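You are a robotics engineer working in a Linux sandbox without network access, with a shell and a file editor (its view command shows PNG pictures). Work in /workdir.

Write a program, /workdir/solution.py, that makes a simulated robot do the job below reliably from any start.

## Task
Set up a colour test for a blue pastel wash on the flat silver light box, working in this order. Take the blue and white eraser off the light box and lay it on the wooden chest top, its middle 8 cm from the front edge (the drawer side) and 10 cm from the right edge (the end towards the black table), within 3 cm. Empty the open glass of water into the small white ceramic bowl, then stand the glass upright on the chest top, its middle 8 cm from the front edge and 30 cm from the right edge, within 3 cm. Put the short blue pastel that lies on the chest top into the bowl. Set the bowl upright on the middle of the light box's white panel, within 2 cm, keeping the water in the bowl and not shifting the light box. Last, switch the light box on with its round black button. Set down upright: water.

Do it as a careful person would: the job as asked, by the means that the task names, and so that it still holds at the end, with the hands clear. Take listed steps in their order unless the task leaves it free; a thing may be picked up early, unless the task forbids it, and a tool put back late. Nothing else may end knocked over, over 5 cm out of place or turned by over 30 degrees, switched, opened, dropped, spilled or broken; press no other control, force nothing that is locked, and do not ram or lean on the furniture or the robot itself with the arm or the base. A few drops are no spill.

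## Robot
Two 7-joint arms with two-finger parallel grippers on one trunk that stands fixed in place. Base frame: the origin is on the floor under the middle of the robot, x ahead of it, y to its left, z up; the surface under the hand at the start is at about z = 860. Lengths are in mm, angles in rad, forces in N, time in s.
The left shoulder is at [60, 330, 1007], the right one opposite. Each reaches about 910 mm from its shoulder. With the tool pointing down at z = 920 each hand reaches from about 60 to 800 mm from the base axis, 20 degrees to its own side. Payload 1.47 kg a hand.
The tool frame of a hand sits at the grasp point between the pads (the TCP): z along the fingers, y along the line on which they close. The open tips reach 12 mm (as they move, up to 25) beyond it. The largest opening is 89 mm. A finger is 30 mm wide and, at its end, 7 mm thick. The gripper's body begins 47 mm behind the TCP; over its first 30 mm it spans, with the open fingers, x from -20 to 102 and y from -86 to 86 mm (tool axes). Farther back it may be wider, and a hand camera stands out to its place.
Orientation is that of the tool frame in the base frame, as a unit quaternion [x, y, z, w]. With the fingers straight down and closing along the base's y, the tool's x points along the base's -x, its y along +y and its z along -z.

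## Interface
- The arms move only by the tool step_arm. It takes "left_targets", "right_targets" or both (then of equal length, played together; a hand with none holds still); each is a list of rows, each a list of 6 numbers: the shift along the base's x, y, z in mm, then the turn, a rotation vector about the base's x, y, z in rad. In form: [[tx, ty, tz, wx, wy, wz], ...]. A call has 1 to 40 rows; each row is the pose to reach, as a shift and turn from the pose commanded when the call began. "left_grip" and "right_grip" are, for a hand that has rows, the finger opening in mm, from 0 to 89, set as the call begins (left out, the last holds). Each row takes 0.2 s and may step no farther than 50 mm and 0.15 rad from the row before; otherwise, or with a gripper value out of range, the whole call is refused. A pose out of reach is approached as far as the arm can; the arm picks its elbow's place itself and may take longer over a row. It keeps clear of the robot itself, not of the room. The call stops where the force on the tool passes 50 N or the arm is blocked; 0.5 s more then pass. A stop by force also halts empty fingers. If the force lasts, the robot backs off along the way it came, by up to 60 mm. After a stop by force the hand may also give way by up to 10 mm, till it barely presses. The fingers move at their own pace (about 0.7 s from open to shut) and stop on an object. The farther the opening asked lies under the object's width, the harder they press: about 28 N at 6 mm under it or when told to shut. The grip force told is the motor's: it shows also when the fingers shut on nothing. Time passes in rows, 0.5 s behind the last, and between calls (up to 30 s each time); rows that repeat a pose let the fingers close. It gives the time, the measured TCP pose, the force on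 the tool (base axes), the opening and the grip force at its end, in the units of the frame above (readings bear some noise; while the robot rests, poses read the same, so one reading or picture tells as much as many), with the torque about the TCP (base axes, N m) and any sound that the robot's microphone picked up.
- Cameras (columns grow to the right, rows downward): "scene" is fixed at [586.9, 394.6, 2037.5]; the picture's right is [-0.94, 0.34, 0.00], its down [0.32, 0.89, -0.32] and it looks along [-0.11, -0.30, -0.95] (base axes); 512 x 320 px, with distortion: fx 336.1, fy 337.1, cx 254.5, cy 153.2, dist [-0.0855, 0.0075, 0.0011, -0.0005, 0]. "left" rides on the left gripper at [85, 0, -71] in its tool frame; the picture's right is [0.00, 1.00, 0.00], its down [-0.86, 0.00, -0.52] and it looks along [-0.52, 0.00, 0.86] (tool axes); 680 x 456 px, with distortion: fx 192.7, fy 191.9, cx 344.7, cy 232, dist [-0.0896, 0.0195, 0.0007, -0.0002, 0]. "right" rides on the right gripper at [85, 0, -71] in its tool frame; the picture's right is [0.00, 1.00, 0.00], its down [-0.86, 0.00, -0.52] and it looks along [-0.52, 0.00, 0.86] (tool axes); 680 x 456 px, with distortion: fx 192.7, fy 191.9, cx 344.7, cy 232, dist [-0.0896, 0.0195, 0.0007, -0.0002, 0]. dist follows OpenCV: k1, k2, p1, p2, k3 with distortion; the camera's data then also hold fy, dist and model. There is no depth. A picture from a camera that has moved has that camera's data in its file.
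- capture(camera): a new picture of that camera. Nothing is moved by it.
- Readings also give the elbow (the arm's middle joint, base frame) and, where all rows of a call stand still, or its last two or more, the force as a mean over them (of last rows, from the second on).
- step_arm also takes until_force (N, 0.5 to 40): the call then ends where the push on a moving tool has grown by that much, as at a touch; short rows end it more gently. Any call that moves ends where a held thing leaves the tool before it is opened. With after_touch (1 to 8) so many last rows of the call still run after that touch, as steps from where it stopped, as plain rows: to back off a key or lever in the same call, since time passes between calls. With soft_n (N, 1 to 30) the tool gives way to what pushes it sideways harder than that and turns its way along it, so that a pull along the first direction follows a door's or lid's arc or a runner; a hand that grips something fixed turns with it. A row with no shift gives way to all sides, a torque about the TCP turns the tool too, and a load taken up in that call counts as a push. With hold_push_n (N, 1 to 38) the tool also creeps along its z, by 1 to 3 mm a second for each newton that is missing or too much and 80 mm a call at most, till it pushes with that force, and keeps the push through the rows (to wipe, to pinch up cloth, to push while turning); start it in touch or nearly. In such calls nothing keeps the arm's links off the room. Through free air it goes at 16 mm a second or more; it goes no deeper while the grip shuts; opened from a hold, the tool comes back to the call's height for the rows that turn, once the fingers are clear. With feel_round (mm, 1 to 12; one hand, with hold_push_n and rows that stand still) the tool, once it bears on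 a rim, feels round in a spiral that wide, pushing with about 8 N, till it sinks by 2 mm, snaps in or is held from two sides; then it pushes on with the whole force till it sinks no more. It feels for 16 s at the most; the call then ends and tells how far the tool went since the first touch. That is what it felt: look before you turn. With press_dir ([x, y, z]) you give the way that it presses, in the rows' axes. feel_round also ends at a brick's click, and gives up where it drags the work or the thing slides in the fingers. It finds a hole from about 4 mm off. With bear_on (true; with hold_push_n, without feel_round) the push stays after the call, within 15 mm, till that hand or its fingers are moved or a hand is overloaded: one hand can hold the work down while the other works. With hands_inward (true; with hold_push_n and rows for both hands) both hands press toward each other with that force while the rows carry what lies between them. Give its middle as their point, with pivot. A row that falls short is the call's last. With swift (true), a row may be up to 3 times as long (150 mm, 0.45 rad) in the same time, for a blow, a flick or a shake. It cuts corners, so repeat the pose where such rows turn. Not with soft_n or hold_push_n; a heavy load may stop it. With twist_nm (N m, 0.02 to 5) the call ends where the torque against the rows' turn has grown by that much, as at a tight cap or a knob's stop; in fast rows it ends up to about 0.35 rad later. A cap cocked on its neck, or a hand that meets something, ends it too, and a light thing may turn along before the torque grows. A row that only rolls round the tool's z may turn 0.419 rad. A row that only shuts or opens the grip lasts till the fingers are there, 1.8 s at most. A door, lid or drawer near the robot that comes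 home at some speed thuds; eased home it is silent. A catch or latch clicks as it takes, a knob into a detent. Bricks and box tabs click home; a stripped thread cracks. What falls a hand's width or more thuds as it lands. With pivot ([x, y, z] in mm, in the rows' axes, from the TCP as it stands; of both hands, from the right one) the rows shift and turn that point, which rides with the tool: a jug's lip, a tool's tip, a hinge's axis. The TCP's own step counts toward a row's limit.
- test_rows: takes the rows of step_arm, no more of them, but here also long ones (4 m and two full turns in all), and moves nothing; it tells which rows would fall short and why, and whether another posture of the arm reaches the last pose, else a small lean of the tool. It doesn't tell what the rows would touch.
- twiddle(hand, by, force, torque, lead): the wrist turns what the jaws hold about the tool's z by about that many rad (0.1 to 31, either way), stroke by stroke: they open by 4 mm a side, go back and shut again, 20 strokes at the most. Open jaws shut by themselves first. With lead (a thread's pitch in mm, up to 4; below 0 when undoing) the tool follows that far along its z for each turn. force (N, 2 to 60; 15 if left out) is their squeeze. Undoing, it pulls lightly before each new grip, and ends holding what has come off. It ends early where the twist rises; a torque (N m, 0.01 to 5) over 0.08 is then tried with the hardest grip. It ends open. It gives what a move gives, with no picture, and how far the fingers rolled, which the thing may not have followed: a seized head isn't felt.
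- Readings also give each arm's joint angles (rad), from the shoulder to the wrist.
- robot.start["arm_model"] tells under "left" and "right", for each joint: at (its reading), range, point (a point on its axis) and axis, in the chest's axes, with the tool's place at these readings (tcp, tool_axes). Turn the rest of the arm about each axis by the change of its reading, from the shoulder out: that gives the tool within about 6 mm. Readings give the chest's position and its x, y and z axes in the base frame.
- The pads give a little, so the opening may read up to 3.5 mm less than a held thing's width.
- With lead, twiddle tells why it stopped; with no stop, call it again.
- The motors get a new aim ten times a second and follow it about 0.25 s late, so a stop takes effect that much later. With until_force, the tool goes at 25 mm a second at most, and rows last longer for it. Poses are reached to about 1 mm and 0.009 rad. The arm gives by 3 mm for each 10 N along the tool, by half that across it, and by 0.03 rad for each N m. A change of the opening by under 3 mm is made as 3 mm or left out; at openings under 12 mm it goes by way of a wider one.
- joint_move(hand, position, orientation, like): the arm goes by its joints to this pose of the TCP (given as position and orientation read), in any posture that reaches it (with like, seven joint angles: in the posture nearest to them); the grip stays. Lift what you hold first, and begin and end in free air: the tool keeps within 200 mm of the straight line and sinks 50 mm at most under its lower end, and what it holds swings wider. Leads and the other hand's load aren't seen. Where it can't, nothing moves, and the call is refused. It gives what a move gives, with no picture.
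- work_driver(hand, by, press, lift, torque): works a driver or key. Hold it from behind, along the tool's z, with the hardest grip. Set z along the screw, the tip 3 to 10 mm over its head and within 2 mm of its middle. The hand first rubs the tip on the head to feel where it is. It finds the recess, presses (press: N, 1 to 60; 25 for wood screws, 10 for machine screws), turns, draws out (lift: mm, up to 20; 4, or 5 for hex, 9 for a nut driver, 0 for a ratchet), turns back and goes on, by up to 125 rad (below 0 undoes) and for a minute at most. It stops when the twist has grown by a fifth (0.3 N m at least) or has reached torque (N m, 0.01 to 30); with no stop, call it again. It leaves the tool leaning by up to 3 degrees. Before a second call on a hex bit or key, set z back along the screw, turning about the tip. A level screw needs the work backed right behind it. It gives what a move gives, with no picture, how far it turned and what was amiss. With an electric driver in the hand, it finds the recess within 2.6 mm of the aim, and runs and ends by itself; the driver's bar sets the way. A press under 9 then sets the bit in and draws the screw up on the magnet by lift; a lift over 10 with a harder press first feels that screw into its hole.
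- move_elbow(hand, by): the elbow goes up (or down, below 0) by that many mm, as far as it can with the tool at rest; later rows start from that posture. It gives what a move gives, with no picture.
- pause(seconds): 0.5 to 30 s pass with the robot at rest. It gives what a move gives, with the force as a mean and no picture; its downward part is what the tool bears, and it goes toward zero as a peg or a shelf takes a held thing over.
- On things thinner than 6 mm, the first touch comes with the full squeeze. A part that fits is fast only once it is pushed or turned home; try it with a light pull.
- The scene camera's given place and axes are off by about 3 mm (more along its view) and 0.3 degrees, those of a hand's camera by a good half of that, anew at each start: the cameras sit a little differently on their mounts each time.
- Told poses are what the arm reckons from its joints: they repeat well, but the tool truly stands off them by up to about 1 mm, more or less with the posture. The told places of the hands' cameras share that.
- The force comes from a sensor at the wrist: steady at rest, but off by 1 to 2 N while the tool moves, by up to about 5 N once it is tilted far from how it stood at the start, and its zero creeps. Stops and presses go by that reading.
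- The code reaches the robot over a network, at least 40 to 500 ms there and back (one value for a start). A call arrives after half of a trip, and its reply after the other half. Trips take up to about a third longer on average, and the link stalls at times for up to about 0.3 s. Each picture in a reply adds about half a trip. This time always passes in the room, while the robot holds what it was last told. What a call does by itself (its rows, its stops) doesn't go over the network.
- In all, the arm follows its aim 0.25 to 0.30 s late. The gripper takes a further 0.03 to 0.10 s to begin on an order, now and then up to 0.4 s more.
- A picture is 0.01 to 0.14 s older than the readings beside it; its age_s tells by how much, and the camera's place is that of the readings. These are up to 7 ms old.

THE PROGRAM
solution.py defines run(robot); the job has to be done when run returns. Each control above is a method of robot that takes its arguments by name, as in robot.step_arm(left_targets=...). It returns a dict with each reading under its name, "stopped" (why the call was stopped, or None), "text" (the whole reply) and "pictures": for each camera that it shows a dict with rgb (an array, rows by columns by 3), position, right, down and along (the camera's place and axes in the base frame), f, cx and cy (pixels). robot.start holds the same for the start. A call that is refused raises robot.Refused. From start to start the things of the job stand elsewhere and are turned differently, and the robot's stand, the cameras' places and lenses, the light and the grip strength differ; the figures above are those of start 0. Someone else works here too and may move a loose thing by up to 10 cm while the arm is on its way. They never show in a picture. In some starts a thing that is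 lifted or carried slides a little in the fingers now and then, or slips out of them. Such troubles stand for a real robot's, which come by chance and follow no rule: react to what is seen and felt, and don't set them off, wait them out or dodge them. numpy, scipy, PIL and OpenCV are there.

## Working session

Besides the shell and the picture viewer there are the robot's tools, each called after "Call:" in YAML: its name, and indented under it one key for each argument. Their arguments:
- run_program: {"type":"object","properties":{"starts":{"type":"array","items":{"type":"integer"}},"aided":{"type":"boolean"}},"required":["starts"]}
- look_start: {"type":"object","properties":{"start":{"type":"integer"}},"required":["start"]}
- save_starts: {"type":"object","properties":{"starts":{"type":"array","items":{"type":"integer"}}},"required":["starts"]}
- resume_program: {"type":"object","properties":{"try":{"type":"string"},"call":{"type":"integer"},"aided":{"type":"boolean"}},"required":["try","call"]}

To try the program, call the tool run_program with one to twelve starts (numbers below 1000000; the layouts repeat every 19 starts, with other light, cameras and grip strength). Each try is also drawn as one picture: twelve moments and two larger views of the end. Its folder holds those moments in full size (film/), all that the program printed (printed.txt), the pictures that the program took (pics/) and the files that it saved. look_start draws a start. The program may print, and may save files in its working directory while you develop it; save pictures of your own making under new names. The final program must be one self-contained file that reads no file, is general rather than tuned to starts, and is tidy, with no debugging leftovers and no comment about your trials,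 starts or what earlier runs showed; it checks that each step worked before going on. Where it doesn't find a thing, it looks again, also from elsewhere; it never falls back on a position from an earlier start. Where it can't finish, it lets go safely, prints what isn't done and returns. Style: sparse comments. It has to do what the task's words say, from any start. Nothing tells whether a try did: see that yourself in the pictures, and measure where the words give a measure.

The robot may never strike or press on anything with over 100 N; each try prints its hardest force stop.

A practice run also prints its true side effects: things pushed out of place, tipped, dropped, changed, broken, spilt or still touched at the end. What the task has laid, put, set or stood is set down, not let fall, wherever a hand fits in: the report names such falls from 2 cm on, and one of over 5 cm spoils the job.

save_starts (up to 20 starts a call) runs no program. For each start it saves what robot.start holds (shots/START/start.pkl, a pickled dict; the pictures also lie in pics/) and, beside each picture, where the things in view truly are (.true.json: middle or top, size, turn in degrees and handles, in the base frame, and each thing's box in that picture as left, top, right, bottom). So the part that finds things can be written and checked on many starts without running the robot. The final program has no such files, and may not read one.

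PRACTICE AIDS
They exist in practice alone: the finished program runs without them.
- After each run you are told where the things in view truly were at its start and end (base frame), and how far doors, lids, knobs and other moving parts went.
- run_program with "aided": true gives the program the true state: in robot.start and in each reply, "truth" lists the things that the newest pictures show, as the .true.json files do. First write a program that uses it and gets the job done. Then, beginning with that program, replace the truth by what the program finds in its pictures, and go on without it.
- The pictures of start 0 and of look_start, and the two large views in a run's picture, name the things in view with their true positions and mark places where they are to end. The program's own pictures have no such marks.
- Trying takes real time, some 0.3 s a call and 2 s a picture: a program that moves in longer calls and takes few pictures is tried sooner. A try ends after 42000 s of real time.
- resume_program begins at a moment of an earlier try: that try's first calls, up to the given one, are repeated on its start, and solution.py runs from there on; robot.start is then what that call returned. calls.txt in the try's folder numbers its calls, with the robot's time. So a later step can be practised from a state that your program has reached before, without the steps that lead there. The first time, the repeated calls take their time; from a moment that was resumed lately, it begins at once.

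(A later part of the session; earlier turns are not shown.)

```bash
cd /workdir && cat src/5_job.py; cat dev/hooks.py; cat dev/hooks_pour.py
```

```text
# ---------------------------------------------------------------- the job

class Job:
    def __init__(self, robot):
        self.robot = robot
        state = dict(robot.start)
        self.arms = self.right, self.left = Arm(robot, "right", state), Arm(robot, "left", state)
        self.gains = {arm.side: white_balance(robot.start["pictures"][arm.side]) for arm in self.arms}
        self.room = Room(self.arms)
        self.things = self.room.things
        self.arm, self.held = self.right, None
        self.tried, self.alarms = [], []
        self.poured = self.lit = False

    # ---- moving

    def go(self, poses, *pace, **options):
        stop = self.arm.play(poses, *pace, **options)
        if stop and self.held:
            self.arm.load()
        self.check_held()
        if stop:
            raise Trouble(f"the arm stopped: {stop}")

    def park(self, arm):
        if not alike(arm.pose, arm.home, 5, 0.05):
            stop = arm.play(self.choose(plan_retreat(self.room, arm), "draw the hand back").path, 45, 0.13)
            if stop:
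                raise Trouble(f"the arm stopped: {stop}")
        if abs(arm.joints - arm.rest).max() > 0.3 or not alike(arm.pose, arm.home, 5, 0.05):
            arm.unwind()

    @staticmethod
    def choose(plans, what):
        for plan in cheapest(plans)[:12]:
            if plan.arm.can_follow(plan.path):
                return plan
        raise Trouble(f"found no clear way to {what}")

    # ---- looking

    def view(self, arm, masked=True):
        balls = [each.balls() for each in self.arms if masked or each is not arm]
        if masked and self.held:
            radius, *heights = BULK[self.held.name]
            balls.append([(*place(self.held_pose() @ shift(0, 0, height)), radius) for height in heights])
        picture = self.robot.capture(camera=arm.side)["pictures"][arm.side]
        return View(picture, self.gains[arm.side], np.vstack(balls))

    def spot(self, name, views, reach=None):
        """Looks for a thing within reach of its last place, or all over the top; notes its pose if it shows."""
        near, reach = (self.things[name], reach) if reach else (self.room.middle, self.room.chest_size / 2)
        pose = find(views, self.room, name, near, reach)
        if pose is not None:
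            self.room.move(name, pose)
        return pose is not None

    def survey(self, needed):
        """Finds the things from above, adding viewpoints while one that is needed is missing."""
        for arm in (self.arm, self.room.other(self.arm)):
            self.park(arm)
        self.arm = self.right
        views = [self.view(arm) for arm in self.arms]
        for stations in STATIONS:
            chest = find_chest(views)
            corner = chest[0] if chest else shift(self.right.shoulder[:2] + (220, 0), TOP)
            for station in stations:
                path = through(*self.arm.swing(self.arm.pose, corner @ shift(station, 290) @ pointing(0, 0.54)))
                if self.room.rank(self.arm, [(0, path, None)], 0):
                    self.arm.play(path, 45, 0.13, grip=0)
                    views.append(self.view(self.arm))
            missing = self.take_stock(views, needed)
            if not missing:
                break
        self.park(self.arm)
        if missing:
            raise Trouble(f"could not find the {missing[0]}")

    def take_stock(self, views, needed):
        """Notes all that the views show; returns the names of what is needed but not found."""
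        if "chest" not in self.things:
            chest = find_chest(views)
            if not chest:
                return ["chest"]
            self.things["chest"], self.room.chest_size = chest
        box = find_box(views, self.room)
        if not box:
            return ["light box"]
        self.things["box"], self.things["button"] = box
        self.room.bystanders = max(find_bystanders(views, self.room), self.room.bystanders, key=len)
        missing = []
        for name in BULK:
            found = self.spot(name, views) or (name in SIZE and any(self.spot(name, [view]) for view in views[::-1]))
            if not found and name in needed:
                missing.append(name)
        return missing

    def bowl_shift(self):
        """Looks for the bowl again, with the other hand if need be; returns how far it is from its last place."""
        before = self.things["bowl"]
        for arm in (self.arm, self.room.other(self.arm)):
            if self.spot("bowl", [self.view(arm)], 130):
                return apart(before, self.things["bowl"])
        raise Trouble("lost sight of the bowl")

    def watch_others(self, busy):
        """Makes sure with the idle hand's camera that the other things stayed put; each sighting counts once."""
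        view = self.view(self.room.other(self.arm))
        for name in BULK.keys() & self.things.keys() - set(self.room.moving_with(busy)):
            pose = find([view], self.room, name, self.things[name], 110)
            if pose is not None and all(apart(pose, known) > 30 for known in (self.things[name], *self.alarms)):
                self.alarms.append(pose)
                self.room.move(name, pose)
                raise Trouble(f"the {name} has been moved")

    # ---- taking, carrying and setting down

    def take(self, name, sequel):
        plan = self.choose(plan_grasp(self.room, name, sequel, self.tried), f"take the {name}")
        self.tried.append(plan.path[-1])
        self.arm = arm = plan.arm
        hold, width, opening = plan.choice
        self.go(way_to(arm, plan.path[-1] @ shift(0, 0, -STANDOFF)), grip=opening)
        standoff = arm.pose
        try:
            self.close_in(name, hold)
            if not -4 < arm.grip(max(width - 9, 0)) - width < 7:
                arm.grip(opening)
                raise Trouble(f"the fingers missed the {name}")
        except Trouble:
            arm.play([standoff], 15)
            raise
        self.held = Grip(name, arm, arm.pose, arm.joints, hold, arm.opening)

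    def close_in(self, name, hold):
        """Puts the open fingers round a thing, making sure on the way that it is still there."""
        arm = self.arm
        self.confirm(name, 16, refine=True)
        self.watch_others(name)
        grasp = self.things[name] @ hold
        self.go([grasp @ shift(0, 0, -STANDOFF), grasp @ shift(0, 0, -STANDOFF / 2)], 12)
        self.confirm(name, 11)
        for force in (2.5, 3.5):
            arm.feel(place(grasp) - place(arm.pose), force, 3.5)
            if (place(grasp) - place(arm.pose)) @ grasp[:3, 2] < 3:
                break
        else:
            raise Trouble(f"something is in the way at the {name}")
        if name not in SIZE:
            self.confirm(name, 11)
        self.watch_others(name)

    def confirm(self, name, slack, refine=False):
        if self.room.hides(name, self.arm.pose):
            return
        before = self.things[name]
        if not self.spot(name, [self.view(self.arm)], 60) or apart(before, self.things[name]) > slack:
            raise Trouble(f"the {name} is no longer where it was")
        turned = wrap(yaw_of(self.things[name]) - yaw_of(before))
        if abs(turned) > 0.35:
            raise Trouble(f"the {name} has turned")
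        if not refine:
            self.room.move(name, before)

    def grip_now(self):
        return self.held._replace(pose=self.arm.pose, joints=self.arm.joints)

    def held_pose(self):
        return self.arm.pose @ np.linalg.inv(self.held.hold)

    def check_held(self):
        if self.held and (self.arm.opening < self.held.width - 5 or self.arm.read("gripper_force") < 3):
            name, self.held = self.held.name, None
            self.arm.play([raised(self.arm.pose, 40)], 14, grip=self.arm.opening + 25)
            raise Trouble(f"the {name} slipped out of the fingers")

    def check_seat(self):
        """Looks how the upright glass or bowl sits in the fingers."""
        name, hold = self.held.name, self.held.hold
        meant = self.held_pose() @ turn("z", facing(hold))
        found = find_held(self.view(self.arm, masked=False), name, meant)
        if found is None:
            raise Trouble(f"the {name} sits askew in the fingers")
        drop = meant[2, 3] - found[2, 3]
        if drop > 11:
            self.held = self.held._replace(hold=raised(hold, drop))
            raise Trouble(f"the {name} slid down in the fingers")

    def carry(self, route):
        """Lifts the held thing and takes it along a route, to stop above the route's end."""
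        name = self.held.name
        for poses, step in ((route[1:2], 8), (route[2:-1], 28 if name in SIZE else 17)):
            self.go(poses, step, 0.07)
            if name not in SIZE:
                self.check_seat()

    def set_down(self, floor):
        """Lowers the held thing till it bears on the floor under it, lets go and backs off."""
        arm, name = self.arm, self.held.name
        height = self.held_pose()[2, 3] - floor
        if height > 24:
            self.go([raised(arm.pose, 20 - height)], 8)
        for force in np.array([0, 1, 2]) + {"glass": 3.5, "bowl": 4.5}.get(name, 2.0):
            touched = arm.feel((floor - 40 - self.held_pose()[2, 3]) * UP, force)
            self.check_held()
            if touched and self.held_pose()[2, 3] - floor < 10:
                break
        if self.held_pose()[2, 3] - floor > 19:
            raise Trouble(f"something is under the {name}")
        self.release(floor)

    def release(self, floor):
        pose, held, self.held = self.held_pose(), self.held, None
        self.room.move(held.name, shift(place(pose)[:2], floor) @ turn("z", yaw_of(pose)))
        self.arm.grip(held.width + 16)
        free = self.arm.pose @ shift(0, 0, -14)
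        self.arm.play([free, raised(free, 50)], 14)

    def put(self, goal):
        plan = self.choose(plan_put(self.room, self.grip_now(), goal), f"set the {self.held.name} down")
        self.carry(plan.choice[0])
        self.watch_others(self.held.name)
        self.set_down(goal[2, 3])

    def let_go(self):
        """Sets what is held down on the nearest free spot."""
        here = self.held_pose()
        outline = load_balls(self.held.name, np.eye(4))
        for offset in np.vstack([ring(0, 0, 1)] + [ring(radius, 0, 8) for radius in (30, 60, 100, 150, 200)]):
            spot = shift(offset) @ here
            floors = self.room.floor(apply(spot, outline[:, :3] * 1.2))
            spot[2, 3] = floors[0]
            if floors.min() == floors.max() > 0:
                for plan in plan_put(self.room, self.grip_now(), spot)[:1]:
                    if offset.any():
                        self.go(plan.choice[0][1:-1], 10, 0.05)
                    return self.set_down(floors[0])
        raise Trouble(f"found no free spot for the {self.held.name}")

    # ---- the steps

    def goal(self, name):
        if name == "pastel":
            return raised(self.things["bowl"], BOWL_FLOOR)
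        return self.things["box"] @ shift(PANEL_MIDDLE) if name == "bowl" else self.room.on_chest(*FROM_EDGES[name])

    def placed(self, name):
        return apart(self.things[name], self.goal(name)) < WITHIN[name]

    def aim(self, name):
        """The goal, or a spot just beside it that leaves the fingers more room at the things still to be taken."""
        goal = self.goal(name)
        if name not in FROM_EDGES:
            return goal
        spots = [shift(offset) @ goal for offset in np.vstack([ring(0, 0, 1), ring(7, 0, 12), ring(13, 0, 12)])]
        return min(spots, key=lambda spot: sum(max(0.0, room - apart(spot, self.things[other])) ** 2
                                               for other, room in ROOM_FOR[name].items() if other in self.things))

    def move(self, name):
        self.take(name, lambda grip: plan_put(self.room, grip, self.aim(name)))
        self.put(self.aim(name))

    def bring_to_bowl(self, name, sequel):
        """Takes a thing and carries it to the bowl, following the bowl if that has been moved."""
        self.take(name, sequel)
        for _ in range(3):
            route, choice = self.choose(sequel(self.grip_now()), f"bring the {name} to the bowl").choice
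            self.carry(route)
            if self.bowl_shift() < 9:
                return choice
        raise Trouble("the bowl does not stay in place")

    def empty_glass(self):
        style = self.bring_to_bowl("glass", lambda grip: plan_pour(self.room, grip))
        arm, bowl = self.arm, self.things["bowl"]

        def tip(start, end, pace):
            self.go(pouring(bowl, self.held.hold, style, np.linspace(start, end, 20)), 12, pace)

        tip(0, READY_TILT, 0.05)
        try:
            if self.bowl_shift() > 12:
                raise Trouble("the bowl has been moved")
            full = arm.load()
            tip(READY_TILT, POUR_TILT, POUR_PACE)
            loads = [arm.load(1.5), arm.load(1.5)]
            while loads[-2] - loads[-1] > 0.03 and len(loads) < 6:
                loads.append(arm.load(1.5))
            tip(POUR_TILT, READY_TILT, 0.1)
            lighter, tint = full - arm.load(), water_tint(self.view(arm), bowl)
            self.poured = lighter > 0.15 or tint > 0.04
        finally:
            if self.held:
                tip(np.arccos(self.held_pose()[2, 2]), 0, 0.07)
        if not self.poured:
            raise Trouble("no water came out of the glass")
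        self.put(self.aim("glass"))

    def sink_pastel(self):
        self.bring_to_bowl("pastel", lambda grip: plan_put(self.room, grip, self.goal("pastel")))
        self.set_down(self.goal("pastel")[2, 3])

    def switch_on(self):
        presses = [self.things["button"] @ pointing(azimuth, 0) @ shift(0, 0, -tip_reach(0)) for azimuth in compass(12)]
        plans = []
        for arm in self.arms:
            options = [(0, through(*way_to(arm, raised(press, STANDOFF)), press), press) for press in presses]
            plans += self.room.rank(arm, options, 0, ignore=["box"])
        plan = self.choose(plans, "reach the button")
        self.arm, above = plan.arm, raised(plan.choice, STANDOFF)
        self.go(way_to(self.arm, above), grip=0)
        dark = glow(self.view(self.arm), self.room)
        self.lit = dark > 0.62
        for force in (8, 18, 36):
            if not self.lit:
                self.go([raised(plan.choice, 8)], 15)
                self.arm.feel(-(12 + 0.35 * force) * UP, force, 1.0)
                self.go([above], 15)
                self.lit = glow(self.view(self.arm), self.room) > min(dark + 0.3, 0.62)
        if not self.lit:
            raise Trouble("the panel stayed dark")

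    def work(self):
        """Looks, does the first step that does not hold yet, and so on; returns the steps left undone."""
        steps = [
            Step("lay the eraser on the chest top", ["eraser"], lambda: self.placed("eraser"), lambda: self.move("eraser")),
            Step("empty the glass into the bowl", ["glass", "bowl"], lambda: self.poured, self.empty_glass),
            Step("stand the glass on the chest top", ["glass"], lambda: self.placed("glass"), lambda: self.move("glass")),
            Step("put the pastel into the bowl", ["pastel", "bowl"], lambda: self.placed("pastel"), self.sink_pastel),
            Step("set the bowl on the panel", ["bowl"], lambda: self.placed("bowl"), lambda: self.move("bowl")),
            Step("switch the light box on", [], lambda: self.lit, self.switch_on)]
        todo, tries = steps, Counter()
        while not self.lit and tries[todo[0].words] < 9:
            try:
                self.survey({name for step in todo for name in step.needs})
                todo = [step for step in steps if not step.holds()]
                todo[0].act()
            except (Trouble, self.robot.Refused) as trouble:
                print(f"Trying to {todo[0].words}: {trouble}.")
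                if not self.recover():
                    break
            tries[todo[0].words] += 1
        return [] if self.lit else todo

    def recover(self):
        """Frees the hand; returns whether it is empty."""
        for _ in range(3):
            try:
                if self.held:
                    self.let_go()
            except (Trouble, self.robot.Refused) as trouble:
                print(f"Letting go: {trouble}.")
        return not self.held


def run(robot):
    job = Job(robot)
    undone = job.work()
    if not job.held:
        with suppress(Trouble, robot.Refused):
            job.park(job.arm)
    print("Not done: " + "; ".join(step.words for step in undone) + "." if undone else "The colour test is set up.")


# ---- development hooks
import pickle, time, sys, traceback
_run = run
class Spy:
    def __init__(s, robot):
        s._r=robot; s.start=robot.start; s.Refused=robot.Refused; s.shots=[]; s.state={k:v for k,v in robot.start.items() if k not in('pictures','arm_model')}; s.T={}; s.tm={}; s.log=open('log.txt','w')
        s.note(robot.start)
    def note(s,r):
        for t in r.get('truth') or []:
            o=s.T.get(t['name'])
            if o and 'tilt' in t and (np.linalg.norm(np.subtract(o['centre'],t['centre']))>2.5 or abs(o['tilt']-t['tilt'])>1):
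                print('     TRUE',t['name'],t['centre'],'yaw',t['yaw'],'tilt',t['tilt'],file=s.log)
            s.T[t['name']]=t
    def __getattr__(s,name):
        def call(**kw):
            t0=time.time(); stack='/'.join(f.name for f in traceback.extract_stack()[5:-1] if f.name not in('send','play','<lambda>'))
            try: r=getattr(s._r,name)(**kw)
            except s.Refused as e:
                print('REFUSED',name,stack,e,file=s.log); raise
            s.tm[name]=s.tm.get(name,0)+time.time()-t0
            s.n=getattr(s,'__dict__').get('n',0)+1
            if name=='capture':
                s.note(r); p=dict(r['pictures'][kw['camera']]); p['rgb']=cv2.imencode('.png',p['rgb'])[1]
                s.shots.append(dict(cam=kw['camera'],pic=p,stack=stack,state=dict(s.state),truth=dict(s.T),fresh=[t['name'] for t in r.get('truth') or []],call=s.n))
                print(s.n,'  shot',len(s.shots)-1,kw['camera'],stack,file=s.log)
            elif name=='test_rows':
                if 'short' in r['text']: print(s.n,'  test',r['text'],file=s.log)
            else:
                s.state.update({k:v for k,v in r.items() if k not in('pictures','truth')})
                h=kw.get('hand') or ('left' if 'left_targets' in kw else 'right' if 'right_targets' in kw else s.__dict__.get('h','right')); s.h=h
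                extra=[l for l in r['text'].split('\n') if not l.startswith(('t:','left_','right_','chest','hardest','stops so')) and 'allow a turn' not in l]
                odd=[l for l in extra if 'as much as was asked' not in l and l!='heard: click']
                if odd: print('!!',s.n,stack,' '.join(odd)[:160])
                print(s.n,'t',r['t'],stack,h[0],r[h+'_position'],'F',r[h+'_wrist_force'],'M',r[h+'_moment'],'w',r[h+'_gripper_width'],r[h+'_gripper_force'],'q',np.round(r[h+'_joint angles'],1).tolist(),' '.join(extra)[:170],file=s.log); s.note(r)
            s.log.flush()
            return r
        return call
NM={'eraser':'eraser','glass':'water jar','pastel':'cobalt pastel','bowl':'small bowl'}
_spot,_best,_held,_tint,_glow,_load=Job.spot,best,find_held,water_tint,glow,Arm.load
SC=[]; LOGF=[]
def best(m,l):
    SC.append(round(float(max([x[0] for x in m],default=0)),2)); return _best(m,l)
def spot(s,n,views,reach=None):
    SC.clear(); r=_spot(s,n,views,reach); t=s.robot.T.get(NM[n])
    print('     SPOT',n,len(views),SC[:1],(np.round(place(s.things[n])).tolist(),round(np.degrees(yaw_of(s.things[n])))) if r else 'NONE','err %.1f'%np.linalg.norm(place(s.things[n])[:2]-t['centre'][:2]) if r and t else '',file=s.robot.log); return r
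Job.spot=spot
def find_held(v,n,p):
    r=_held(v,n,p); print('     HELD',n,SC[-1],None if r is None else np.round(place(np.linalg.inv(p)@r)),file=LOGF[0]); return r
def water_tint(*a):
    r=_tint(*a); print('     TINT %.3f'%r,file=LOGF[0]); return r
def glow(*a):
    r=_glow(*a); print('     GLOW %.2f'%r,file=LOGF[0]); return r
def load(*a):
    r=_load(*a); print('     LOAD %.2f'%r,file=LOGF[0]); return r
Arm.load=load
def run(robot):
    spy=Spy(robot); LOGF.append(spy.log); t0=time.time(); c0=time.process_time()
    try: _run(spy)
    finally:
        st=dict(robot.start); st['pictures']={c:dict(p,rgb=cv2.imencode('.png',p['rgb'])[1]) for c,p in st['pictures'].items()}
        pickle.dump(dict(start=st,shots=spy.shots),open('shots.pkl','wb'))
        print('real %.0f s, cpu %.0f s, %d shots'%(time.time()-t0,time.process_time()-c0,len(spy.shots)),{k:round(v) for k,v in spy.tm.items()})


# ---- development hooks
import pickle, time, sys, traceback
_run = run
class Spy:
    def __init__(s, robot):
        s._r=robot; s.start=robot.start; s.Refused=robot.Refused; s.shots=[]; s.state={k:v for k,v in robot.start.items() if k not in('pictures','arm_model')}; s.T={}; s.tm={}; s.log=open('log.txt','w')
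        s.note(robot.start)
    def note(s,r):
        for t in r.get('truth') or []:
            o=s.T.get(t['name'])
            if o and 'tilt' in t and (np.linalg.norm(np.subtract(o['centre'],t['centre']))>2.5 or abs(o['tilt']-t['tilt'])>1):
                print('     TRUE',t['name'],t['centre'],'yaw',t['yaw'],'tilt',t['tilt'],file=s.log)
            s.T[t['name']]=t
    def __getattr__(s,name):
        def call(**kw):
            t0=time.time(); stack='/'.join(f.name for f in traceback.extract_stack()[5:-1] if f.name not in('send','play','<lambda>'))
            try: r=getattr(s._r,name)(**kw)
            except s.Refused as e:
                print('REFUSED',name,stack,e,file=s.log); raise
            s.tm[name]=s.tm.get(name,0)+time.time()-t0
            s.n=getattr(s,'__dict__').get('n',0)+1
            if name=='capture':
                s.note(r); p=dict(r['pictures'][kw['camera']]); p['rgb']=cv2.imencode('.png',p['rgb'])[1]
                s.shots.append(dict(cam=kw['camera'],pic=p,stack=stack,state=dict(s.state),truth=dict(s.T),fresh=[t['name'] for t in r.get('truth') or []],call=s.n))
                print(s.n,'  shot',len(s.shots)-1,kw['camera'],stack,file=s.log)
            elif name=='test_rows':
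                if 'short' in r['text']: print(s.n,'  test',r['text'],file=s.log)
            else:
                s.state.update({k:v for k,v in r.items() if k not in('pictures','truth')})
                h=kw.get('hand') or ('left' if 'left_targets' in kw else 'right' if 'right_targets' in kw else s.__dict__.get('h','right')); s.h=h
                extra=[l for l in r['text'].split('\n') if not l.startswith(('t:','left_','right_','chest','hardest','stops so')) and 'allow a turn' not in l]
                odd=[l for l in extra if 'as much as was asked' not in l and l!='heard: click']
                if odd: print('!!',s.n,stack,' '.join(odd)[:160])
                print(s.n,'t',r['t'],stack,h[0],r[h+'_position'],'F',r[h+'_wrist_force'],'M',r[h+'_moment'],'w',r[h+'_gripper_width'],r[h+'_gripper_force'],'q',np.round(r[h+'_joint angles'],1).tolist(),' '.join(extra)[:170],file=s.log); s.note(r)
            s.log.flush()
            return r
        return call
NM={'eraser':'eraser','glass':'water jar','pastel':'cobalt pastel','bowl':'small bowl'}
_spot,_best,_held,_tint,_glow,_load=Job.spot,best,find_held,water_tint,glow,Arm.load
SC=[]; LOGF=[]
def best(m,l):
    SC.append(round(float(max([x[0] for x in m],default=0)),2)); return _best(m,l)
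def spot(s,n,views,reach=None):
    SC.clear(); r=_spot(s,n,views,reach); t=s.robot.T.get(NM[n])
    print('     SPOT',n,len(views),SC[:1],(np.round(place(s.things[n])).tolist(),round(np.degrees(yaw_of(s.things[n])))) if r else 'NONE','err %.1f'%np.linalg.norm(place(s.things[n])[:2]-t['centre'][:2]) if r and t else '',file=s.robot.log); return r
Job.spot=spot
def find_held(v,n,p):
    r=_held(v,n,p); print('     HELD',n,SC[-1],None if r is None else np.round(place(np.linalg.inv(p)@r)),file=LOGF[0]); return r
def water_tint(*a):
    r=_tint(*a); print('     TINT %.3f'%r,file=LOGF[0]); return r
def glow(*a):
    r=_glow(*a); print('     GLOW %.2f'%r,file=LOGF[0]); return r
def load(*a):
    r=_load(*a); print('     LOAD %.2f'%r,file=LOGF[0]); return r
Arm.load=load
def run(robot):
    spy=Spy(robot); LOGF.append(spy.log); t0=time.time(); c0=time.process_time()
    try: _run(spy)
    finally:
        st=dict(robot.start); st['pictures']={c:dict(p,rgb=cv2.imencode('.png',p['rgb'])[1]) for c,p in st['pictures'].items()}
        pickle.dump(dict(start=st,shots=spy.shots),open('shots.pkl','wb'))
        print('real %.0f s, cpu %.0f s, %d shots'%(time.time()-t0,time.process_time()-c0,len(spy.shots)),{k:round(v) for k,v in spy.tm.items()})
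_run0=_run
def _run(robot):
    global POUR_PACE
    POUR_PACE=[0.05,0.062,0.076][int(robot.start['pictures']['scene']['rgb'].astype(int).sum())%3]
    print('PACE',POUR_PACE); _run0(robot)
```

Call:
run_program:
  starts: [57,62,63,64,65,66,67,69,71,74,58,75]
  aided: true

```text
start 57: the program ran to its end; ended at 330 s after 170 calls; force stops 0; side effects: none; picture: runs/012_start57/film.png
truly, at the start (base frame, mm): eraser middle [469.0, 290.0, 888.0], turned -90.0 degrees; chest top top [534.0, 110.0, 860.0], turned -90.0 degrees; water jar middle [520.0, 0.0, 910.0], turned -90.0 degrees; small bowl middle [457.0, -236.0, 883.0], turned 45.0 degrees; cobalt pastel middle [579.0, 19.0, 866.0], turned 90.0 degrees; light box top top [489.0, 290.0, 882.0], turned -90.0 degrees; light box power button middle [340.0, 125.0, 882.0], slid to -0.0 (shut 0.0, open 2.0); light box middle [480.0, 290.0, 871.0], turned -90.0 degrees; plant sprayer trigger middle [640.0, -201.0, 1040.0], turned to -0.0 degrees (shut 0.0, open 20.0); jar lid middle [650.0, -90.0, 984.0], turned -90.0 degrees; plant sprayer middle [650.0, -230.0, 972.0], turned -70.0 degrees; rice jar middle [650.0, -90.0, 924.0], turned -90.0 degrees
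truly, at the end (base frame, mm): eraser middle [353.0, -209.0, 866.0], turned -157.0 degrees; chest top top [534.0, 110.0, 860.0], turned -90.0 degrees; water jar middle [357.0, -23.0, 910.0], turned -125.0 degrees; small bowl middle [488.0, 294.0, 905.0], turned 47.0 degrees; light box top top [489.0, 290.0, 882.0], turned -90.0 degrees; light box middle [480.0, 290.0, 871.0], turned -90.0 degrees; desk fan vanes middle [570.0, -632.0, 1065.0], turned to 0.0 degrees (shut 0.0, open 180.0)
truly, parts that move: light box power button slides from 0 (shut) to 2 (open) mm: -0 at the start, -0 to 2 on the way, -0 at the end; plant sprayer trigger turns from 0 (shut) to 20 (open) degrees: -0 at the start, -0 to -0 on the way, -0 at the end; desk fan vanes turns from 0 (shut) to 180 (open) degrees: 0 at the start, 0 to 0 on the way, 0 at the end; top chest drawer slides from 0 (shut) to 413 (open) mm: 0 at the start, 0 to 0 on the way, 0 at the end; second chest drawer slides from 0 (shut) to 413 (open) mm: 0 at the start, 0 to 0 on the way, 0 at the end; desk fan speed dial turns from 0 (shut) to 120 (open) degrees: 0 at the start, 0 to 0 on the way, 0 at the end
PACE 0.076
The colour test is set up.
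real 1002 s, cpu 59 s, 58 shots {'test_rows': 52, 'step_arm': 647, 'joint_move': 14, 'capture': 89, 'pause': 63}

start 62: the program ran to its end; ended at 330 s after 171 calls; force stops 0; side effects: none; picture: runs/012_start62/film.png
truly, at the start (base frame, mm): eraser middle [419.0, 290.0, 888.0], turned -90.0 degrees; chest top top [484.0, 110.0, 860.0], turned -90.0 degrees; water jar middle [565.0, -2.0, 910.0], turned 93.0 degrees; small bowl middle [425.0, -183.0, 883.0], turned 73.0 degrees; cobalt pastel middle [499.0, -13.0, 866.0], turned 105.0 degrees; light box top top [439.0, 290.0, 882.0], turned -90.0 degrees; light box power button middle [290.0, 125.0, 882.0], slid to -0.0 (shut 0.0, open 2.0); light box middle [430.0, 290.0, 871.0], turned -90.0 degrees; plant sprayer trigger middle [589.0, -201.0, 1040.0], turned to -0.0 degrees (shut 0.0, open 20.0); jar lid middle [600.0, -90.0, 984.0], turned -90.0 degrees; light box plug middle [748.0, 170.0, 1000.0], turned -90.0 degrees
truly, at the end (base frame, mm): eraser middle [311.0, -218.0, 866.0], turned -107.0 degrees; chest top top [484.0, 110.0, 860.0], turned -90.0 degrees; water jar middle [310.0, -15.0, 910.0], turned 56.0 degrees; small bowl middle [447.0, 292.0, 905.0], turned 159.0 degrees; light box top top [439.0, 290.0, 882.0], turned -90.0 degrees; light box middle [430.0, 290.0, 871.0], turned -90.0 degrees; desk fan vanes middle [520.0, -632.0, 1065.0], turned to 0.0 degrees (shut 0.0, open 180.0); plant sprayer trigger middle [589.0, -201.0, 1040.0], turned to -0.0 degrees (shut 0.0, open 20.0)
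truly, parts that move: light box power button slides from 0 (shut) to 2 (open) mm: -0 at the start, -0 to 2 on the way, -0 at the end; plant sprayer trigger turns from 0 (shut) to 20 (open) degrees: -0 at the start, -0 to -0 on the way, -0 at the end; desk fan vanes turns from 0 (shut) to 180 (open) degrees: 0 at the start, 0 to 0 on the way, 0 at the end; top chest drawer slides from 0 (shut) to 413 (open) mm: 0 at the start, 0 to 0 on the way, 0 at the end
PACE 0.05
The colour test is set up.
real 1104 s, cpu 50 s, 58 shots {'test_rows': 67, 'step_arm': 791, 'joint_move': 13, 'capture': 92, 'pause': 44}

start 63: the program ran to its end; ended at 352 s after 196 calls; force stops 0; side effects: none; picture: runs/012_start63/film.png
truly, at the start (base frame, mm): eraser middle [469.0, 290.0, 888.0], turned -90.0 degrees; chest top top [534.0, 110.0, 860.0], turned -90.0 degrees; water jar middle [520.0, 0.0, 910.0], turned -90.0 degrees; small bowl middle [510.0, -241.0, 883.0], turned -138.0 degrees; cobalt pastel middle [308.0, -99.0, 866.0], turned -49.0 degrees; light box top top [489.0, 290.0, 882.0], turned -90.0 degrees; light box power button middle [340.0, 125.0, 882.0], slid to -0.0 (shut 0.0, open 2.0); light box middle [480.0, 290.0, 871.0], turned -90.0 degrees; plant sprayer trigger middle [639.0, -201.0, 1040.0], turned to -0.0 degrees (shut 0.0, open 20.0); jar lid middle [650.0, -90.0, 984.0], turned -90.0 degrees
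truly, at the end (base frame, mm): eraser middle [356.0, -220.0, 866.0], turned -83.0 degrees; chest top top [534.0, 110.0, 860.0], turned -90.0 degrees; water jar middle [362.0, -9.0, 910.0], turned -112.0 degrees; small bowl middle [491.0, 291.0, 905.0], turned -137.0 degrees; light box top top [489.0, 290.0, 882.0], turned -90.0 degrees; light box power button middle [340.0, 125.0, 882.0], slid to -0.0 (shut 0.0, open 2.0); light box middle [480.0, 290.0, 871.0], turned -90.0 degrees; desk fan vanes middle [570.0, -632.0, 1065.0], turned to 0.0 degrees (shut 0.0, open 180.0)
truly, parts that move: light box power button slides from 0 (shut) to 2 (open) mm: -0 at the start, -0 to 2 on the way, -0 at the end; plant sprayer trigger turns from 0 (shut) to 20 (open) degrees: -0 at the start, -0 to -0 on the way, -0 at the end; desk fan vanes turns from 0 (shut) to 180 (open) degrees: 0 at the start, 0 to 0 on the way, 0 at the end; top chest drawer slides from 0 (shut) to 413 (open) mm: 0 at the start, 0 to 0 on the way, 0 at the end; second chest drawer slides from 0 (shut) to 413 (open) mm: 0 at the start, 0 to 0 on the way, 0 at the end; desk fan speed dial turns from 0 (shut) to 120 (open) degrees: 0 at the start, 0 to 0 on the way, 0 at the end
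PACE 0.076
Trying to lay the eraser on the chest top: the eraser is no longer where it was.
The colour test is set up.
real 1035 s, cpu 66 s, 66 shots {'test_rows': 62, 'step_arm': 715, 'joint_move': 20, 'capture': 81, 'pause': 37}

start 64: the program ran to its end; ended at 376 s after 176 calls; force stops 0; side effects: none; picture: runs/012_start64/film.png
truly, at the start (base frame, mm): eraser middle [419.0, 240.0, 888.0], turned -90.0 degrees; chest top top [484.0, 60.0, 860.0], turned -90.0 degrees; water jar middle [282.0, -130.0, 910.0], turned 117.0 degrees; small bowl middle [436.0, -193.0, 883.0], turned -111.0 degrees; cobalt pastel middle [383.0, -47.0, 866.0], turned -158.0 degrees; light box top top [439.0, 240.0, 882.0], turned -90.0 degrees; light box power button middle [290.0, 75.0, 882.0], slid to -0.0 (shut 0.0, open 2.0); light box middle [430.0, 240.0, 871.0], turned -90.0 degrees; plant sprayer trigger middle [590.0, -251.0, 1040.0], turned to -0.0 degrees (shut 0.0, open 20.0); jar lid middle [600.0, -140.0, 984.0], turned -90.0 degrees; plant sprayer middle [600.0, -280.0, 972.0], turned -70.0 degrees; light box plug middle [748.0, 120.0, 1000.0], turned -90.0 degrees; rice jar middle [600.0, -140.0, 924.0], turned -90.0 degrees; top chest drawer middle [417.0, 60.0, 756.0], slid to 0.0 (shut 0.0, open 413.0); light box cord middle [684.0, 208.0, 880.0]
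truly, at the end (base frame, mm): eraser middle [303.0, -269.0, 866.0], turned -89.0 degrees; chest top top [484.0, 60.0, 860.0], turned -90.0 degrees; water jar middle [288.0, -74.0, 910.0], turned 129.0 degrees; small bowl middle [437.0, 231.0, 905.0], turned -97.0 degrees; light box top top [439.0, 240.0, 882.0], turned -90.0 degrees; light box power button middle [290.0, 75.0, 882.0], slid to -0.0 (shut 0.0, open 2.0); light box middle [430.0, 240.0, 871.0], turned -90.0 degrees; plant sprayer trigger middle [590.0, -251.0, 1040.0], turned to -0.0 degrees (shut 0.0, open 20.0); desk fan vanes middle [520.0, -682.0, 1065.0], turned to 0.0 degrees (shut 0.0, open 180.0)
truly, parts that move: light box power button slides from 0 (shut) to 2 (open) mm: -0 at the start, -0 to 1.1 on the way, -0 at the end; plant sprayer trigger turns from 0 (shut) to 20 (open) degrees: -0 at the start, -0 to -0 on the way, -0 at the end; top chest drawer slides from 0 (shut) to 413 (open) mm: 0 at the start, 0 to 0 on the way, 0 at the end; desk fan vanes turns from 0 (shut) to 180 (open) degrees: 0 at the start, 0 to 0 on the way, 0 at the end; second chest drawer slides from 0 (shut) to 413 (open) mm: 0 at the start, 0 to 0 on the way, 0 at the end; third chest drawer slides from 0 (shut) to 413 (open) mm: 0 at the start, 0 to 0 on the way, 0 at the end
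PACE 0.062
The colour test is set up.
real 1068 s, cpu 50 s, 58 shots {'test_rows': 67, 'step_arm': 720, 'joint_move': 13, 'capture': 110, 'pause': 39}

start 65: the program ran to its end; ended at 323 s after 179 calls; force stops 0; side effects: none; picture: runs/012_start65/film.png
truly, at the start (base frame, mm): eraser middle [469.0, 240.0, 888.0], turned -90.0 degrees; chest top top [534.0, 60.0, 860.0], turned -90.0 degrees; water jar middle [561.0, -50.0, 910.0], turned -93.0 degrees; small bowl middle [493.0, -212.0, 883.0], turned -157.0 degrees; cobalt pastel middle [645.0, -34.0, 866.0], turned -97.0 degrees; light box top top [489.0, 240.0, 882.0], turned -90.0 degrees; light box power button middle [340.0, 75.0, 882.0], slid to -0.0 (shut 0.0, open 2.0); light box middle [480.0, 240.0, 871.0], turned -90.0 degrees; plant sprayer trigger middle [640.0, -251.0, 1040.0], turned to -0.0 degrees (shut 0.0, open 20.0); jar lid middle [650.0, -140.0, 984.0], turned -90.0 degrees
truly, at the end (base frame, mm): eraser middle [354.0, -269.0, 866.0], turned -89.0 degrees; chest top top [534.0, 60.0, 860.0], turned -90.0 degrees; water jar middle [357.0, -75.0, 910.0], turned -127.0 degrees; small bowl middle [489.0, 240.0, 905.0], turned -157.0 degrees; light box top top [489.0, 240.0, 882.0], turned -90.0 degrees; light box power button middle [340.0, 75.0, 882.0], slid to -0.0 (shut 0.0, open 2.0); light box middle [480.0, 240.0, 871.0], turned -90.0 degrees
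truly, parts that move: light box power button slides from 0 (shut) to 2 (open) mm: -0 at the start, -0 to 1.4 on the way, -0 at the end; plant sprayer trigger turns from 0 (shut) to 20 (open) degrees: -0 at the start, -0 to -0 on the way, -0 at the end; top chest drawer slides from 0 (shut) to 413 (open) mm: 0 at the start, 0 to 0 on the way, 0 at the end; second chest drawer slides from 0 (shut) to 413 (open) mm: 0 at the start, 0 to 0 on the way, 0 at the end
PACE 0.05
The colour test is set up.
real 1061 s, cpu 52 s, 58 shots {'test_rows': 57, 'step_arm': 735, 'joint_move': 20, 'capture': 81, 'pause': 63}

start 66: the program ran to its end; ended at 309 s after 175 calls; force stops 0; side effects: none; picture: runs/012_start66/film.png
truly, at the start (base frame, mm): eraser middle [519.0, 290.0, 888.0], turned -90.0 degrees; chest top top [584.0, 110.0, 860.0], turned -90.0 degrees; water jar middle [449.0, -36.0, 910.0], turned -174.0 degrees; small bowl middle [519.0, -209.0, 883.0], turned 86.0 degrees; cobalt pastel middle [368.0, -97.0, 866.0], turned -139.0 degrees; light box top top [539.0, 290.0, 882.0], turned -90.0 degrees; light box power button middle [390.0, 125.0, 882.0], slid to -0.0 (shut 0.0, open 2.0); light box middle [530.0, 290.0, 871.0], turned -90.0 degrees; plant sprayer trigger middle [689.0, -201.0, 1040.0], turned to -0.0 degrees (shut 0.0, open 20.0); jar lid middle [700.0, -90.0, 984.0], turned -90.0 degrees
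truly, at the end (base frame, mm): eraser middle [400.0, -220.0, 866.0], turned -142.0 degrees; chest top top [584.0, 110.0, 860.0], turned -90.0 degrees; water jar middle [410.0, -10.0, 910.0], turned 156.0 degrees; small bowl middle [538.0, 294.0, 905.0], turned 88.0 degrees; light box top top [539.0, 290.0, 882.0], turned -90.0 degrees; light box power button middle [390.0, 125.0, 882.0], slid to -0.0 (shut 0.0, open 2.0); light box middle [530.0, 290.0, 871.0], turned -90.0 degrees
truly, parts that move: light box power button slides from 0 (shut) to 2 (open) mm: -0 at the start, -0 to 2 on the way, -0 at the end; plant sprayer trigger turns from 0 (shut) to 20 (open) degrees: -0 at the start, -0 to -0 on the way, -0 at the end; top chest drawer slides from 0 (shut) to 413 (open) mm: 0 at the start, 0 to 0 on the way, 0 at the end; second chest drawer slides from 0 (shut) to 413 (open) mm: 0 at the start, 0 to 0 on the way, 0 at the end; third chest drawer slides from 0 (shut) to 413 (open) mm: 0 at the start, 0 to 0 on the way, 0 at the end; desk fan vanes turns from 0 (shut) to 180 (open) degrees: 0 at the start, 0 to 0 on the way, 0 at the end; desk fan speed dial turns from 0 (shut) to 120 (open) degrees: 0 at the start, 0 to 0 on the way, 0 at the end
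PACE 0.062
The colour test is set up.
real 1050 s, cpu 51 s, 58 shots {'test_rows': 59, 'step_arm': 726, 'joint_move': 17, 'capture': 76, 'pause': 45}

start 67: the program ran to its end; ended at 315 s after 174 calls; force stops 0; side effects: none; picture: runs/012_start67/film.png
truly, at the start (base frame, mm): eraser middle [469.0, 290.0, 888.0], turned -90.0 degrees; chest top top [534.0, 110.0, 860.0], turned -90.0 degrees; water jar middle [520.0, 0.0, 910.0], turned -90.0 degrees; small bowl middle [504.0, -143.0, 883.0], turned 121.0 degrees; cobalt pastel middle [410.0, 50.0, 866.0], turned 146.0 degrees; light box top top [489.0, 290.0, 882.0], turned -90.0 degrees; light box power button middle [340.0, 125.0, 882.0], slid to -0.0 (shut 0.0, open 2.0); light box middle [480.0, 290.0, 871.0], turned -90.0 degrees; plant sprayer trigger middle [640.0, -201.0, 1040.0], turned to -0.0 degrees (shut 0.0, open 20.0); jar lid middle [650.0, -90.0, 984.0], turned -90.0 degrees; plant sprayer middle [650.0, -230.0, 972.0], turned -70.0 degrees; rice jar middle [650.0, -90.0, 924.0], turned -90.0 degrees
truly, at the end (base frame, mm): eraser middle [351.0, -218.0, 866.0], turned -89.0 degrees; chest top top [534.0, 110.0, 860.0], turned -90.0 degrees; water jar middle [346.0, -31.0, 910.0], turned -138.0 degrees; small bowl middle [488.0, 292.0, 905.0], turned 102.0 degrees; light box top top [489.0, 290.0, 882.0], turned -90.0 degrees; light box power button middle [340.0, 125.0, 882.0], slid to -0.0 (shut 0.0, open 2.0); light box middle [480.0, 290.0, 871.0], turned -90.0 degrees; desk fan vanes middle [570.0, -632.0, 1065.0], turned to 0.0 degrees (shut 0.0, open 180.0)
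truly, parts that move: light box power button slides from 0 (shut) to 2 (open) mm: -0 at the start, -0 to 1.5 on the way, -0 at the end; plant sprayer trigger turns from 0 (shut) to 20 (open) degrees: -0 at the start, -0 to -0 on the way, -0 at the end; desk fan vanes turns from 0 (shut) to 180 (open) degrees: 0 at the start, 0 to 0 on the way, 0 at the end; top chest drawer slides from 0 (shut) to 413 (open) mm: 0 at the start, 0 to 0 on the way, 0 at the end; second chest drawer slides from 0 (shut) to 413 (open) mm: 0 at the start, 0 to 0 on the way, 0 at the end
PACE 0.062
The colour test is set up.
real 918 s, cpu 48 s, 58 shots {'test_rows': 48, 'step_arm': 630, 'joint_move': 18, 'capture': 78, 'pause': 38}

start 69: the program ran to its end; ended at 350 s after 175 calls; force stops 0; side effects: none; picture: runs/012_start69/film.png
truly, at the start (base frame, mm): eraser middle [519.0, 290.0, 888.0], turned -90.0 degrees; chest top top [584.0, 110.0, 860.0], turned -90.0 degrees; water jar middle [653.0, 14.0, 910.0], turned 178.0 degrees; small bowl middle [542.0, -197.0, 883.0], turned 36.0 degrees; cobalt pastel middle [389.0, -148.0, 866.0], turned -126.0 degrees; light box top top [539.0, 290.0, 882.0], turned -90.0 degrees; light box middle [530.0, 290.0, 871.0], turned -90.0 degrees
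truly, at the end (base frame, mm): eraser middle [416.0, -220.0, 866.0], turned -90.0 degrees; chest top top [584.0, 110.0, 860.0], turned -90.0 degrees; water jar middle [407.0, -18.0, 910.0], turned 148.0 degrees; small bowl middle [541.0, 290.0, 905.0], turned 36.0 degrees; light box top top [539.0, 290.0, 882.0], turned -90.0 degrees; light box power button middle [390.0, 125.0, 882.0], slid to -0.0 (shut 0.0, open 2.0); light box middle [530.0, 290.0, 871.0], turned -90.0 degrees
truly, parts that move: top chest drawer slides from 0 (shut) to 413 (open) mm: 0 at the start, 0 to 0 on the way, 0 at the end; plant sprayer trigger turns from 0 (shut) to 20 (open) degrees: -0 at the start, -0 to -0 on the way, -0 at the end; light box power button slides from 0 (shut) to 2 (open) mm: -0 at the start, -0 to 2 on the way, -0 at the end; second chest drawer slides from 0 (shut) to 413 (open) mm: 0 at the start, 0 to 0 on the way, 0 at the end; third chest drawer slides from 0 (shut) to 413 (open) mm: 0 at the start, 0 to 0 on the way, 0 at the end
PACE 0.05
The colour test is set up.
real 1026 s, cpu 50 s, 58 shots {'test_rows': 57, 'step_arm': 712, 'joint_move': 16, 'capture': 89, 'pause': 35}

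start 71: the program ran to its end; ended at 308 s after 179 calls; force stops 0; side effects: none; picture: runs/012_start71/film.png
truly, at the start (base frame, mm): eraser middle [469.0, 290.0, 888.0], turned -90.0 degrees; chest top top [534.0, 110.0, 860.0], turned -90.0 degrees; water jar middle [520.0, 0.0, 910.0], turned -90.0 degrees; small bowl middle [486.0, -133.0, 883.0], turned 151.0 degrees; cobalt pastel middle [398.0, 56.0, 866.0], turned 176.0 degrees; light box top top [489.0, 290.0, 882.0], turned -90.0 degrees; light box power button middle [340.0, 125.0, 882.0], slid to -0.0 (shut 0.0, open 2.0); light box middle [480.0, 290.0, 871.0], turned -90.0 degrees; plant sprayer trigger middle [640.0, -201.0, 1040.0], turned to -0.0 degrees (shut 0.0, open 20.0); jar lid middle [650.0, -90.0, 984.0], turned -90.0 degrees; plant sprayer middle [650.0, -230.0, 972.0], turned -70.0 degrees; rice jar middle [650.0, -90.0, 924.0], turned -90.0 degrees
truly, at the end (base frame, mm): eraser middle [353.0, -222.0, 866.0], turned -90.0 degrees; chest top top [534.0, 110.0, 860.0], turned -90.0 degrees; water jar middle [347.0, -31.0, 910.0], turned -124.0 degrees; small bowl middle [489.0, 289.0, 905.0], turned 152.0 degrees; light box top top [489.0, 290.0, 882.0], turned -90.0 degrees; light box power button middle [340.0, 125.0, 882.0], slid to -0.0 (shut 0.0, open 2.0); light box middle [480.0, 290.0, 871.0], turned -90.0 degrees; desk fan vanes middle [570.0, -632.0, 1065.0], turned to 0.0 degrees (shut 0.0, open 180.0)
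truly, parts that move: light box power button slides from 0 (shut) to 2 (open) mm: -0 at the start, -0 to 1.5 on the way, -0 at the end; plant sprayer trigger turns from 0 (shut) to 20 (open) degrees: -0 at the start, -0 to -0 on the way, -0 at the end; desk fan vanes turns from 0 (shut) to 180 (open) degrees: 0 at the start, 0 to 0 on the way, 0 at the end; top chest drawer slides from 0 (shut) to 413 (open) mm: 0 at the start, 0 to 0 on the way, 0 at the end; second chest drawer slides from 0 (shut) to 413 (open) mm: 0 at the start, 0 to 0 on the way, 0 at the end
PACE 0.076
The colour test is set up.
real 925 s, cpu 40 s, 58 shots {'test_rows': 49, 'step_arm': 651, 'joint_move': 16, 'capture': 83, 'pause': 38}

start 74: the program ran to its end; ended at 369 s after 176 calls; force stops 0; side effects: none; picture: runs/012_start74/film.png
truly, at the start (base frame, mm): eraser middle [519.0, 290.0, 888.0], turned -90.0 degrees; chest top top [584.0, 110.0, 860.0], turned -90.0 degrees; water jar middle [610.0, -89.0, 910.0], turned 179.0 degrees; small bowl middle [510.0, -218.0, 883.0], turned -175.0 degrees; cobalt pastel middle [669.0, -13.0, 866.0], turned -61.0 degrees; light box top top [539.0, 290.0, 882.0], turned -90.0 degrees; light box power button middle [390.0, 125.0, 882.0], slid to -0.0 (shut 0.0, open 2.0); light box middle [530.0, 290.0, 871.0], turned -90.0 degrees; plant sprayer trigger middle [689.0, -201.0, 1040.0], turned to -0.0 degrees (shut 0.0, open 20.0); jar lid middle [700.0, -90.0, 984.0], turned -90.0 degrees
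truly, at the end (base frame, mm): eraser middle [402.0, -221.0, 866.0], turned -142.0 degrees; chest top top [584.0, 110.0, 860.0], turned -90.0 degrees; water jar middle [402.0, -19.0, 910.0], turned 138.0 degrees; small bowl middle [539.0, 292.0, 905.0], turned -177.0 degrees; light box top top [539.0, 290.0, 882.0], turned -90.0 degrees; light box power button middle [390.0, 125.0, 882.0], slid to -0.0 (shut 0.0, open 2.0); light box middle [530.0, 290.0, 871.0], turned -90.0 degrees
truly, parts that move: light box power button slides from 0 (shut) to 2 (open) mm: -0 at the start, -0 to 2 on the way, -0 at the end; plant sprayer trigger turns from 0 (shut) to 20 (open) degrees: -0 at the start, -0 to -0 on the way, -0 at the end; top chest drawer slides from 0 (shut) to 413 (open) mm: 0 at the start, 0 to 0 on the way, 0 at the end; second chest drawer slides from 0 (shut) to 413 (open) mm: 0 at the start, 0 to 0 on the way, 0 at the end; third chest drawer slides from 0 (shut) to 413 (open) mm: 0 at the start, 0 to 0 on the way, 0 at the end; desk fan vanes turns from 0 (shut) to 180 (open) degrees: 0 at the start, 0 to 0 on the way, 0 at the end
PACE 0.05
The colour test is set up.
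real 1037 s, cpu 56 s, 58 shots {'test_rows': 61, 'step_arm': 701, 'joint_move': 19, 'capture': 92, 'pause': 29}

start 58: the program ran to its end; ended at 308 s after 174 calls; force stops 0; side effects: none; picture: runs/012_start58/film.png
truly, at the start (base frame, mm): eraser middle [469.0, 290.0, 888.0], turned -90.0 degrees; chest top top [534.0, 110.0, 860.0], turned -90.0 degrees; water jar middle [496.0, 7.0, 910.0], turned 92.0 degrees; small bowl middle [484.0, -135.0, 883.0], turned -106.0 degrees; cobalt pastel middle [419.0, -32.0, 866.0], turned 19.0 degrees; light box top top [489.0, 290.0, 882.0], turned -90.0 degrees; light box power button middle [340.0, 125.0, 882.0], slid to -0.0 (shut 0.0, open 2.0); light box middle [480.0, 290.0, 871.0], turned -90.0 degrees; jar lid middle [650.0, -90.0, 984.0], turned -90.0 degrees; plant sprayer trigger middle [639.0, -201.0, 1040.0], turned to -0.0 degrees (shut 0.0, open 20.0)
truly, at the end (base frame, mm): eraser middle [356.0, -220.0, 866.0], turned -89.0 degrees; chest top top [534.0, 110.0, 860.0], turned -90.0 degrees; water jar middle [342.0, -17.0, 910.0], turned 58.0 degrees; small bowl middle [491.0, 291.0, 905.0], turned -103.0 degrees; light box top top [489.0, 290.0, 882.0], turned -90.0 degrees; light box power button middle [340.0, 125.0, 882.0], slid to -0.0 (shut 0.0, open 2.0); light box middle [480.0, 290.0, 871.0], turned -90.0 degrees; desk fan vanes middle [570.0, -632.0, 1065.0], turned to 0.0 degrees (shut 0.0, open 180.0)
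truly, parts that move: light box power button slides from 0 (shut) to 2 (open) mm: -0 at the start, -0 to 1.5 on the way, -0 at the end; plant sprayer trigger turns from 0 (shut) to 20 (open) degrees: -0 at the start, -0 to -0 on the way, -0 at the end; desk fan vanes turns from 0 (shut) to 180 (open) degrees: 0 at the start, 0 to 0 on the way, 0 at the end; top chest drawer slides from 0 (shut) to 413 (open) mm: 0 at the start, 0 to 0 on the way, 0 at the end; second chest drawer slides from 0 (shut) to 413 (open) mm: 0 at the start, 0 to 0 on the way, 0 at the end
PACE 0.062
The colour test is set up.
real 959 s, cpu 41 s, 58 shots {'test_rows': 61, 'step_arm': 651, 'joint_move': 16, 'capture': 83, 'pause': 53}

start 75: the program ran to its end; ended at 350 s after 169 calls; force stops 0; side effects: none; picture: runs/012_start75/film.png
truly, at the start (base frame, mm): eraser middle [469.0, 290.0, 888.0], turned -90.0 degrees; chest top top [534.0, 110.0, 860.0], turned -90.0 degrees; water jar middle [405.0, -47.0, 910.0], turned -161.0 degrees; small bowl middle [484.0, -259.0, 883.0], turned 76.0 degrees; cobalt pastel middle [329.0, -150.0, 866.0], turned 176.0 degrees; light box top top [489.0, 290.0, 882.0], turned -90.0 degrees; light box power button middle [340.0, 125.0, 882.0], slid to -0.0 (shut 0.0, open 2.0); light box middle [480.0, 290.0, 871.0], turned -90.0 degrees; plant sprayer trigger middle [639.0, -201.0, 1040.0], turned to -0.0 degrees (shut 0.0, open 20.0); jar lid middle [650.0, -90.0, 984.0], turned -90.0 degrees
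truly, at the end (base frame, mm): eraser middle [360.0, -217.0, 866.0], turned -37.0 degrees; chest top top [534.0, 110.0, 860.0], turned -90.0 degrees; water jar middle [354.0, -18.0, 910.0], turned -178.0 degrees; small bowl middle [489.0, 292.0, 905.0], turned 76.0 degrees; light box top top [489.0, 290.0, 882.0], turned -90.0 degrees; light box power button middle [340.0, 125.0, 882.0], slid to -0.0 (shut 0.0, open 2.0); light box middle [480.0, 290.0, 871.0], turned -90.0 degrees; desk fan vanes middle [570.0, -632.0, 1065.0], turned to 0.0 degrees (shut 0.0, open 180.0)
truly, parts that move: light box power button slides from 0 (shut) to 2 (open) mm: -0 at the start, -0 to 1.4 on the way, -0 at the end; plant sprayer trigger turns from 0 (shut) to 20 (open) degrees: -0 at the start, -0 to -0 on the way, -0 at the end; desk fan vanes turns from 0 (shut) to 180 (open) degrees: 0 at the start, 0 to 0 on the way, 0 at the end; top chest drawer slides from 0 (shut) to 413 (open) mm: 0 at the start, 0 to 0 on the way, 0 at the end; second chest drawer slides from 0 (shut) to 413 (open) mm: 0 at the start, 0 to 0 on the way, 0 at the end; desk fan speed dial turns from 0 (shut) to 120 (open) degrees: 0 at the start, 0 to 0 on the way, 0 at the end
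PACE 0.062
The colour test is set up.
real 1031 s, cpu 58 s, 58 shots {'test_rows': 72, 'step_arm': 682, 'joint_move': 14, 'capture': 85, 'pause': 51}
```

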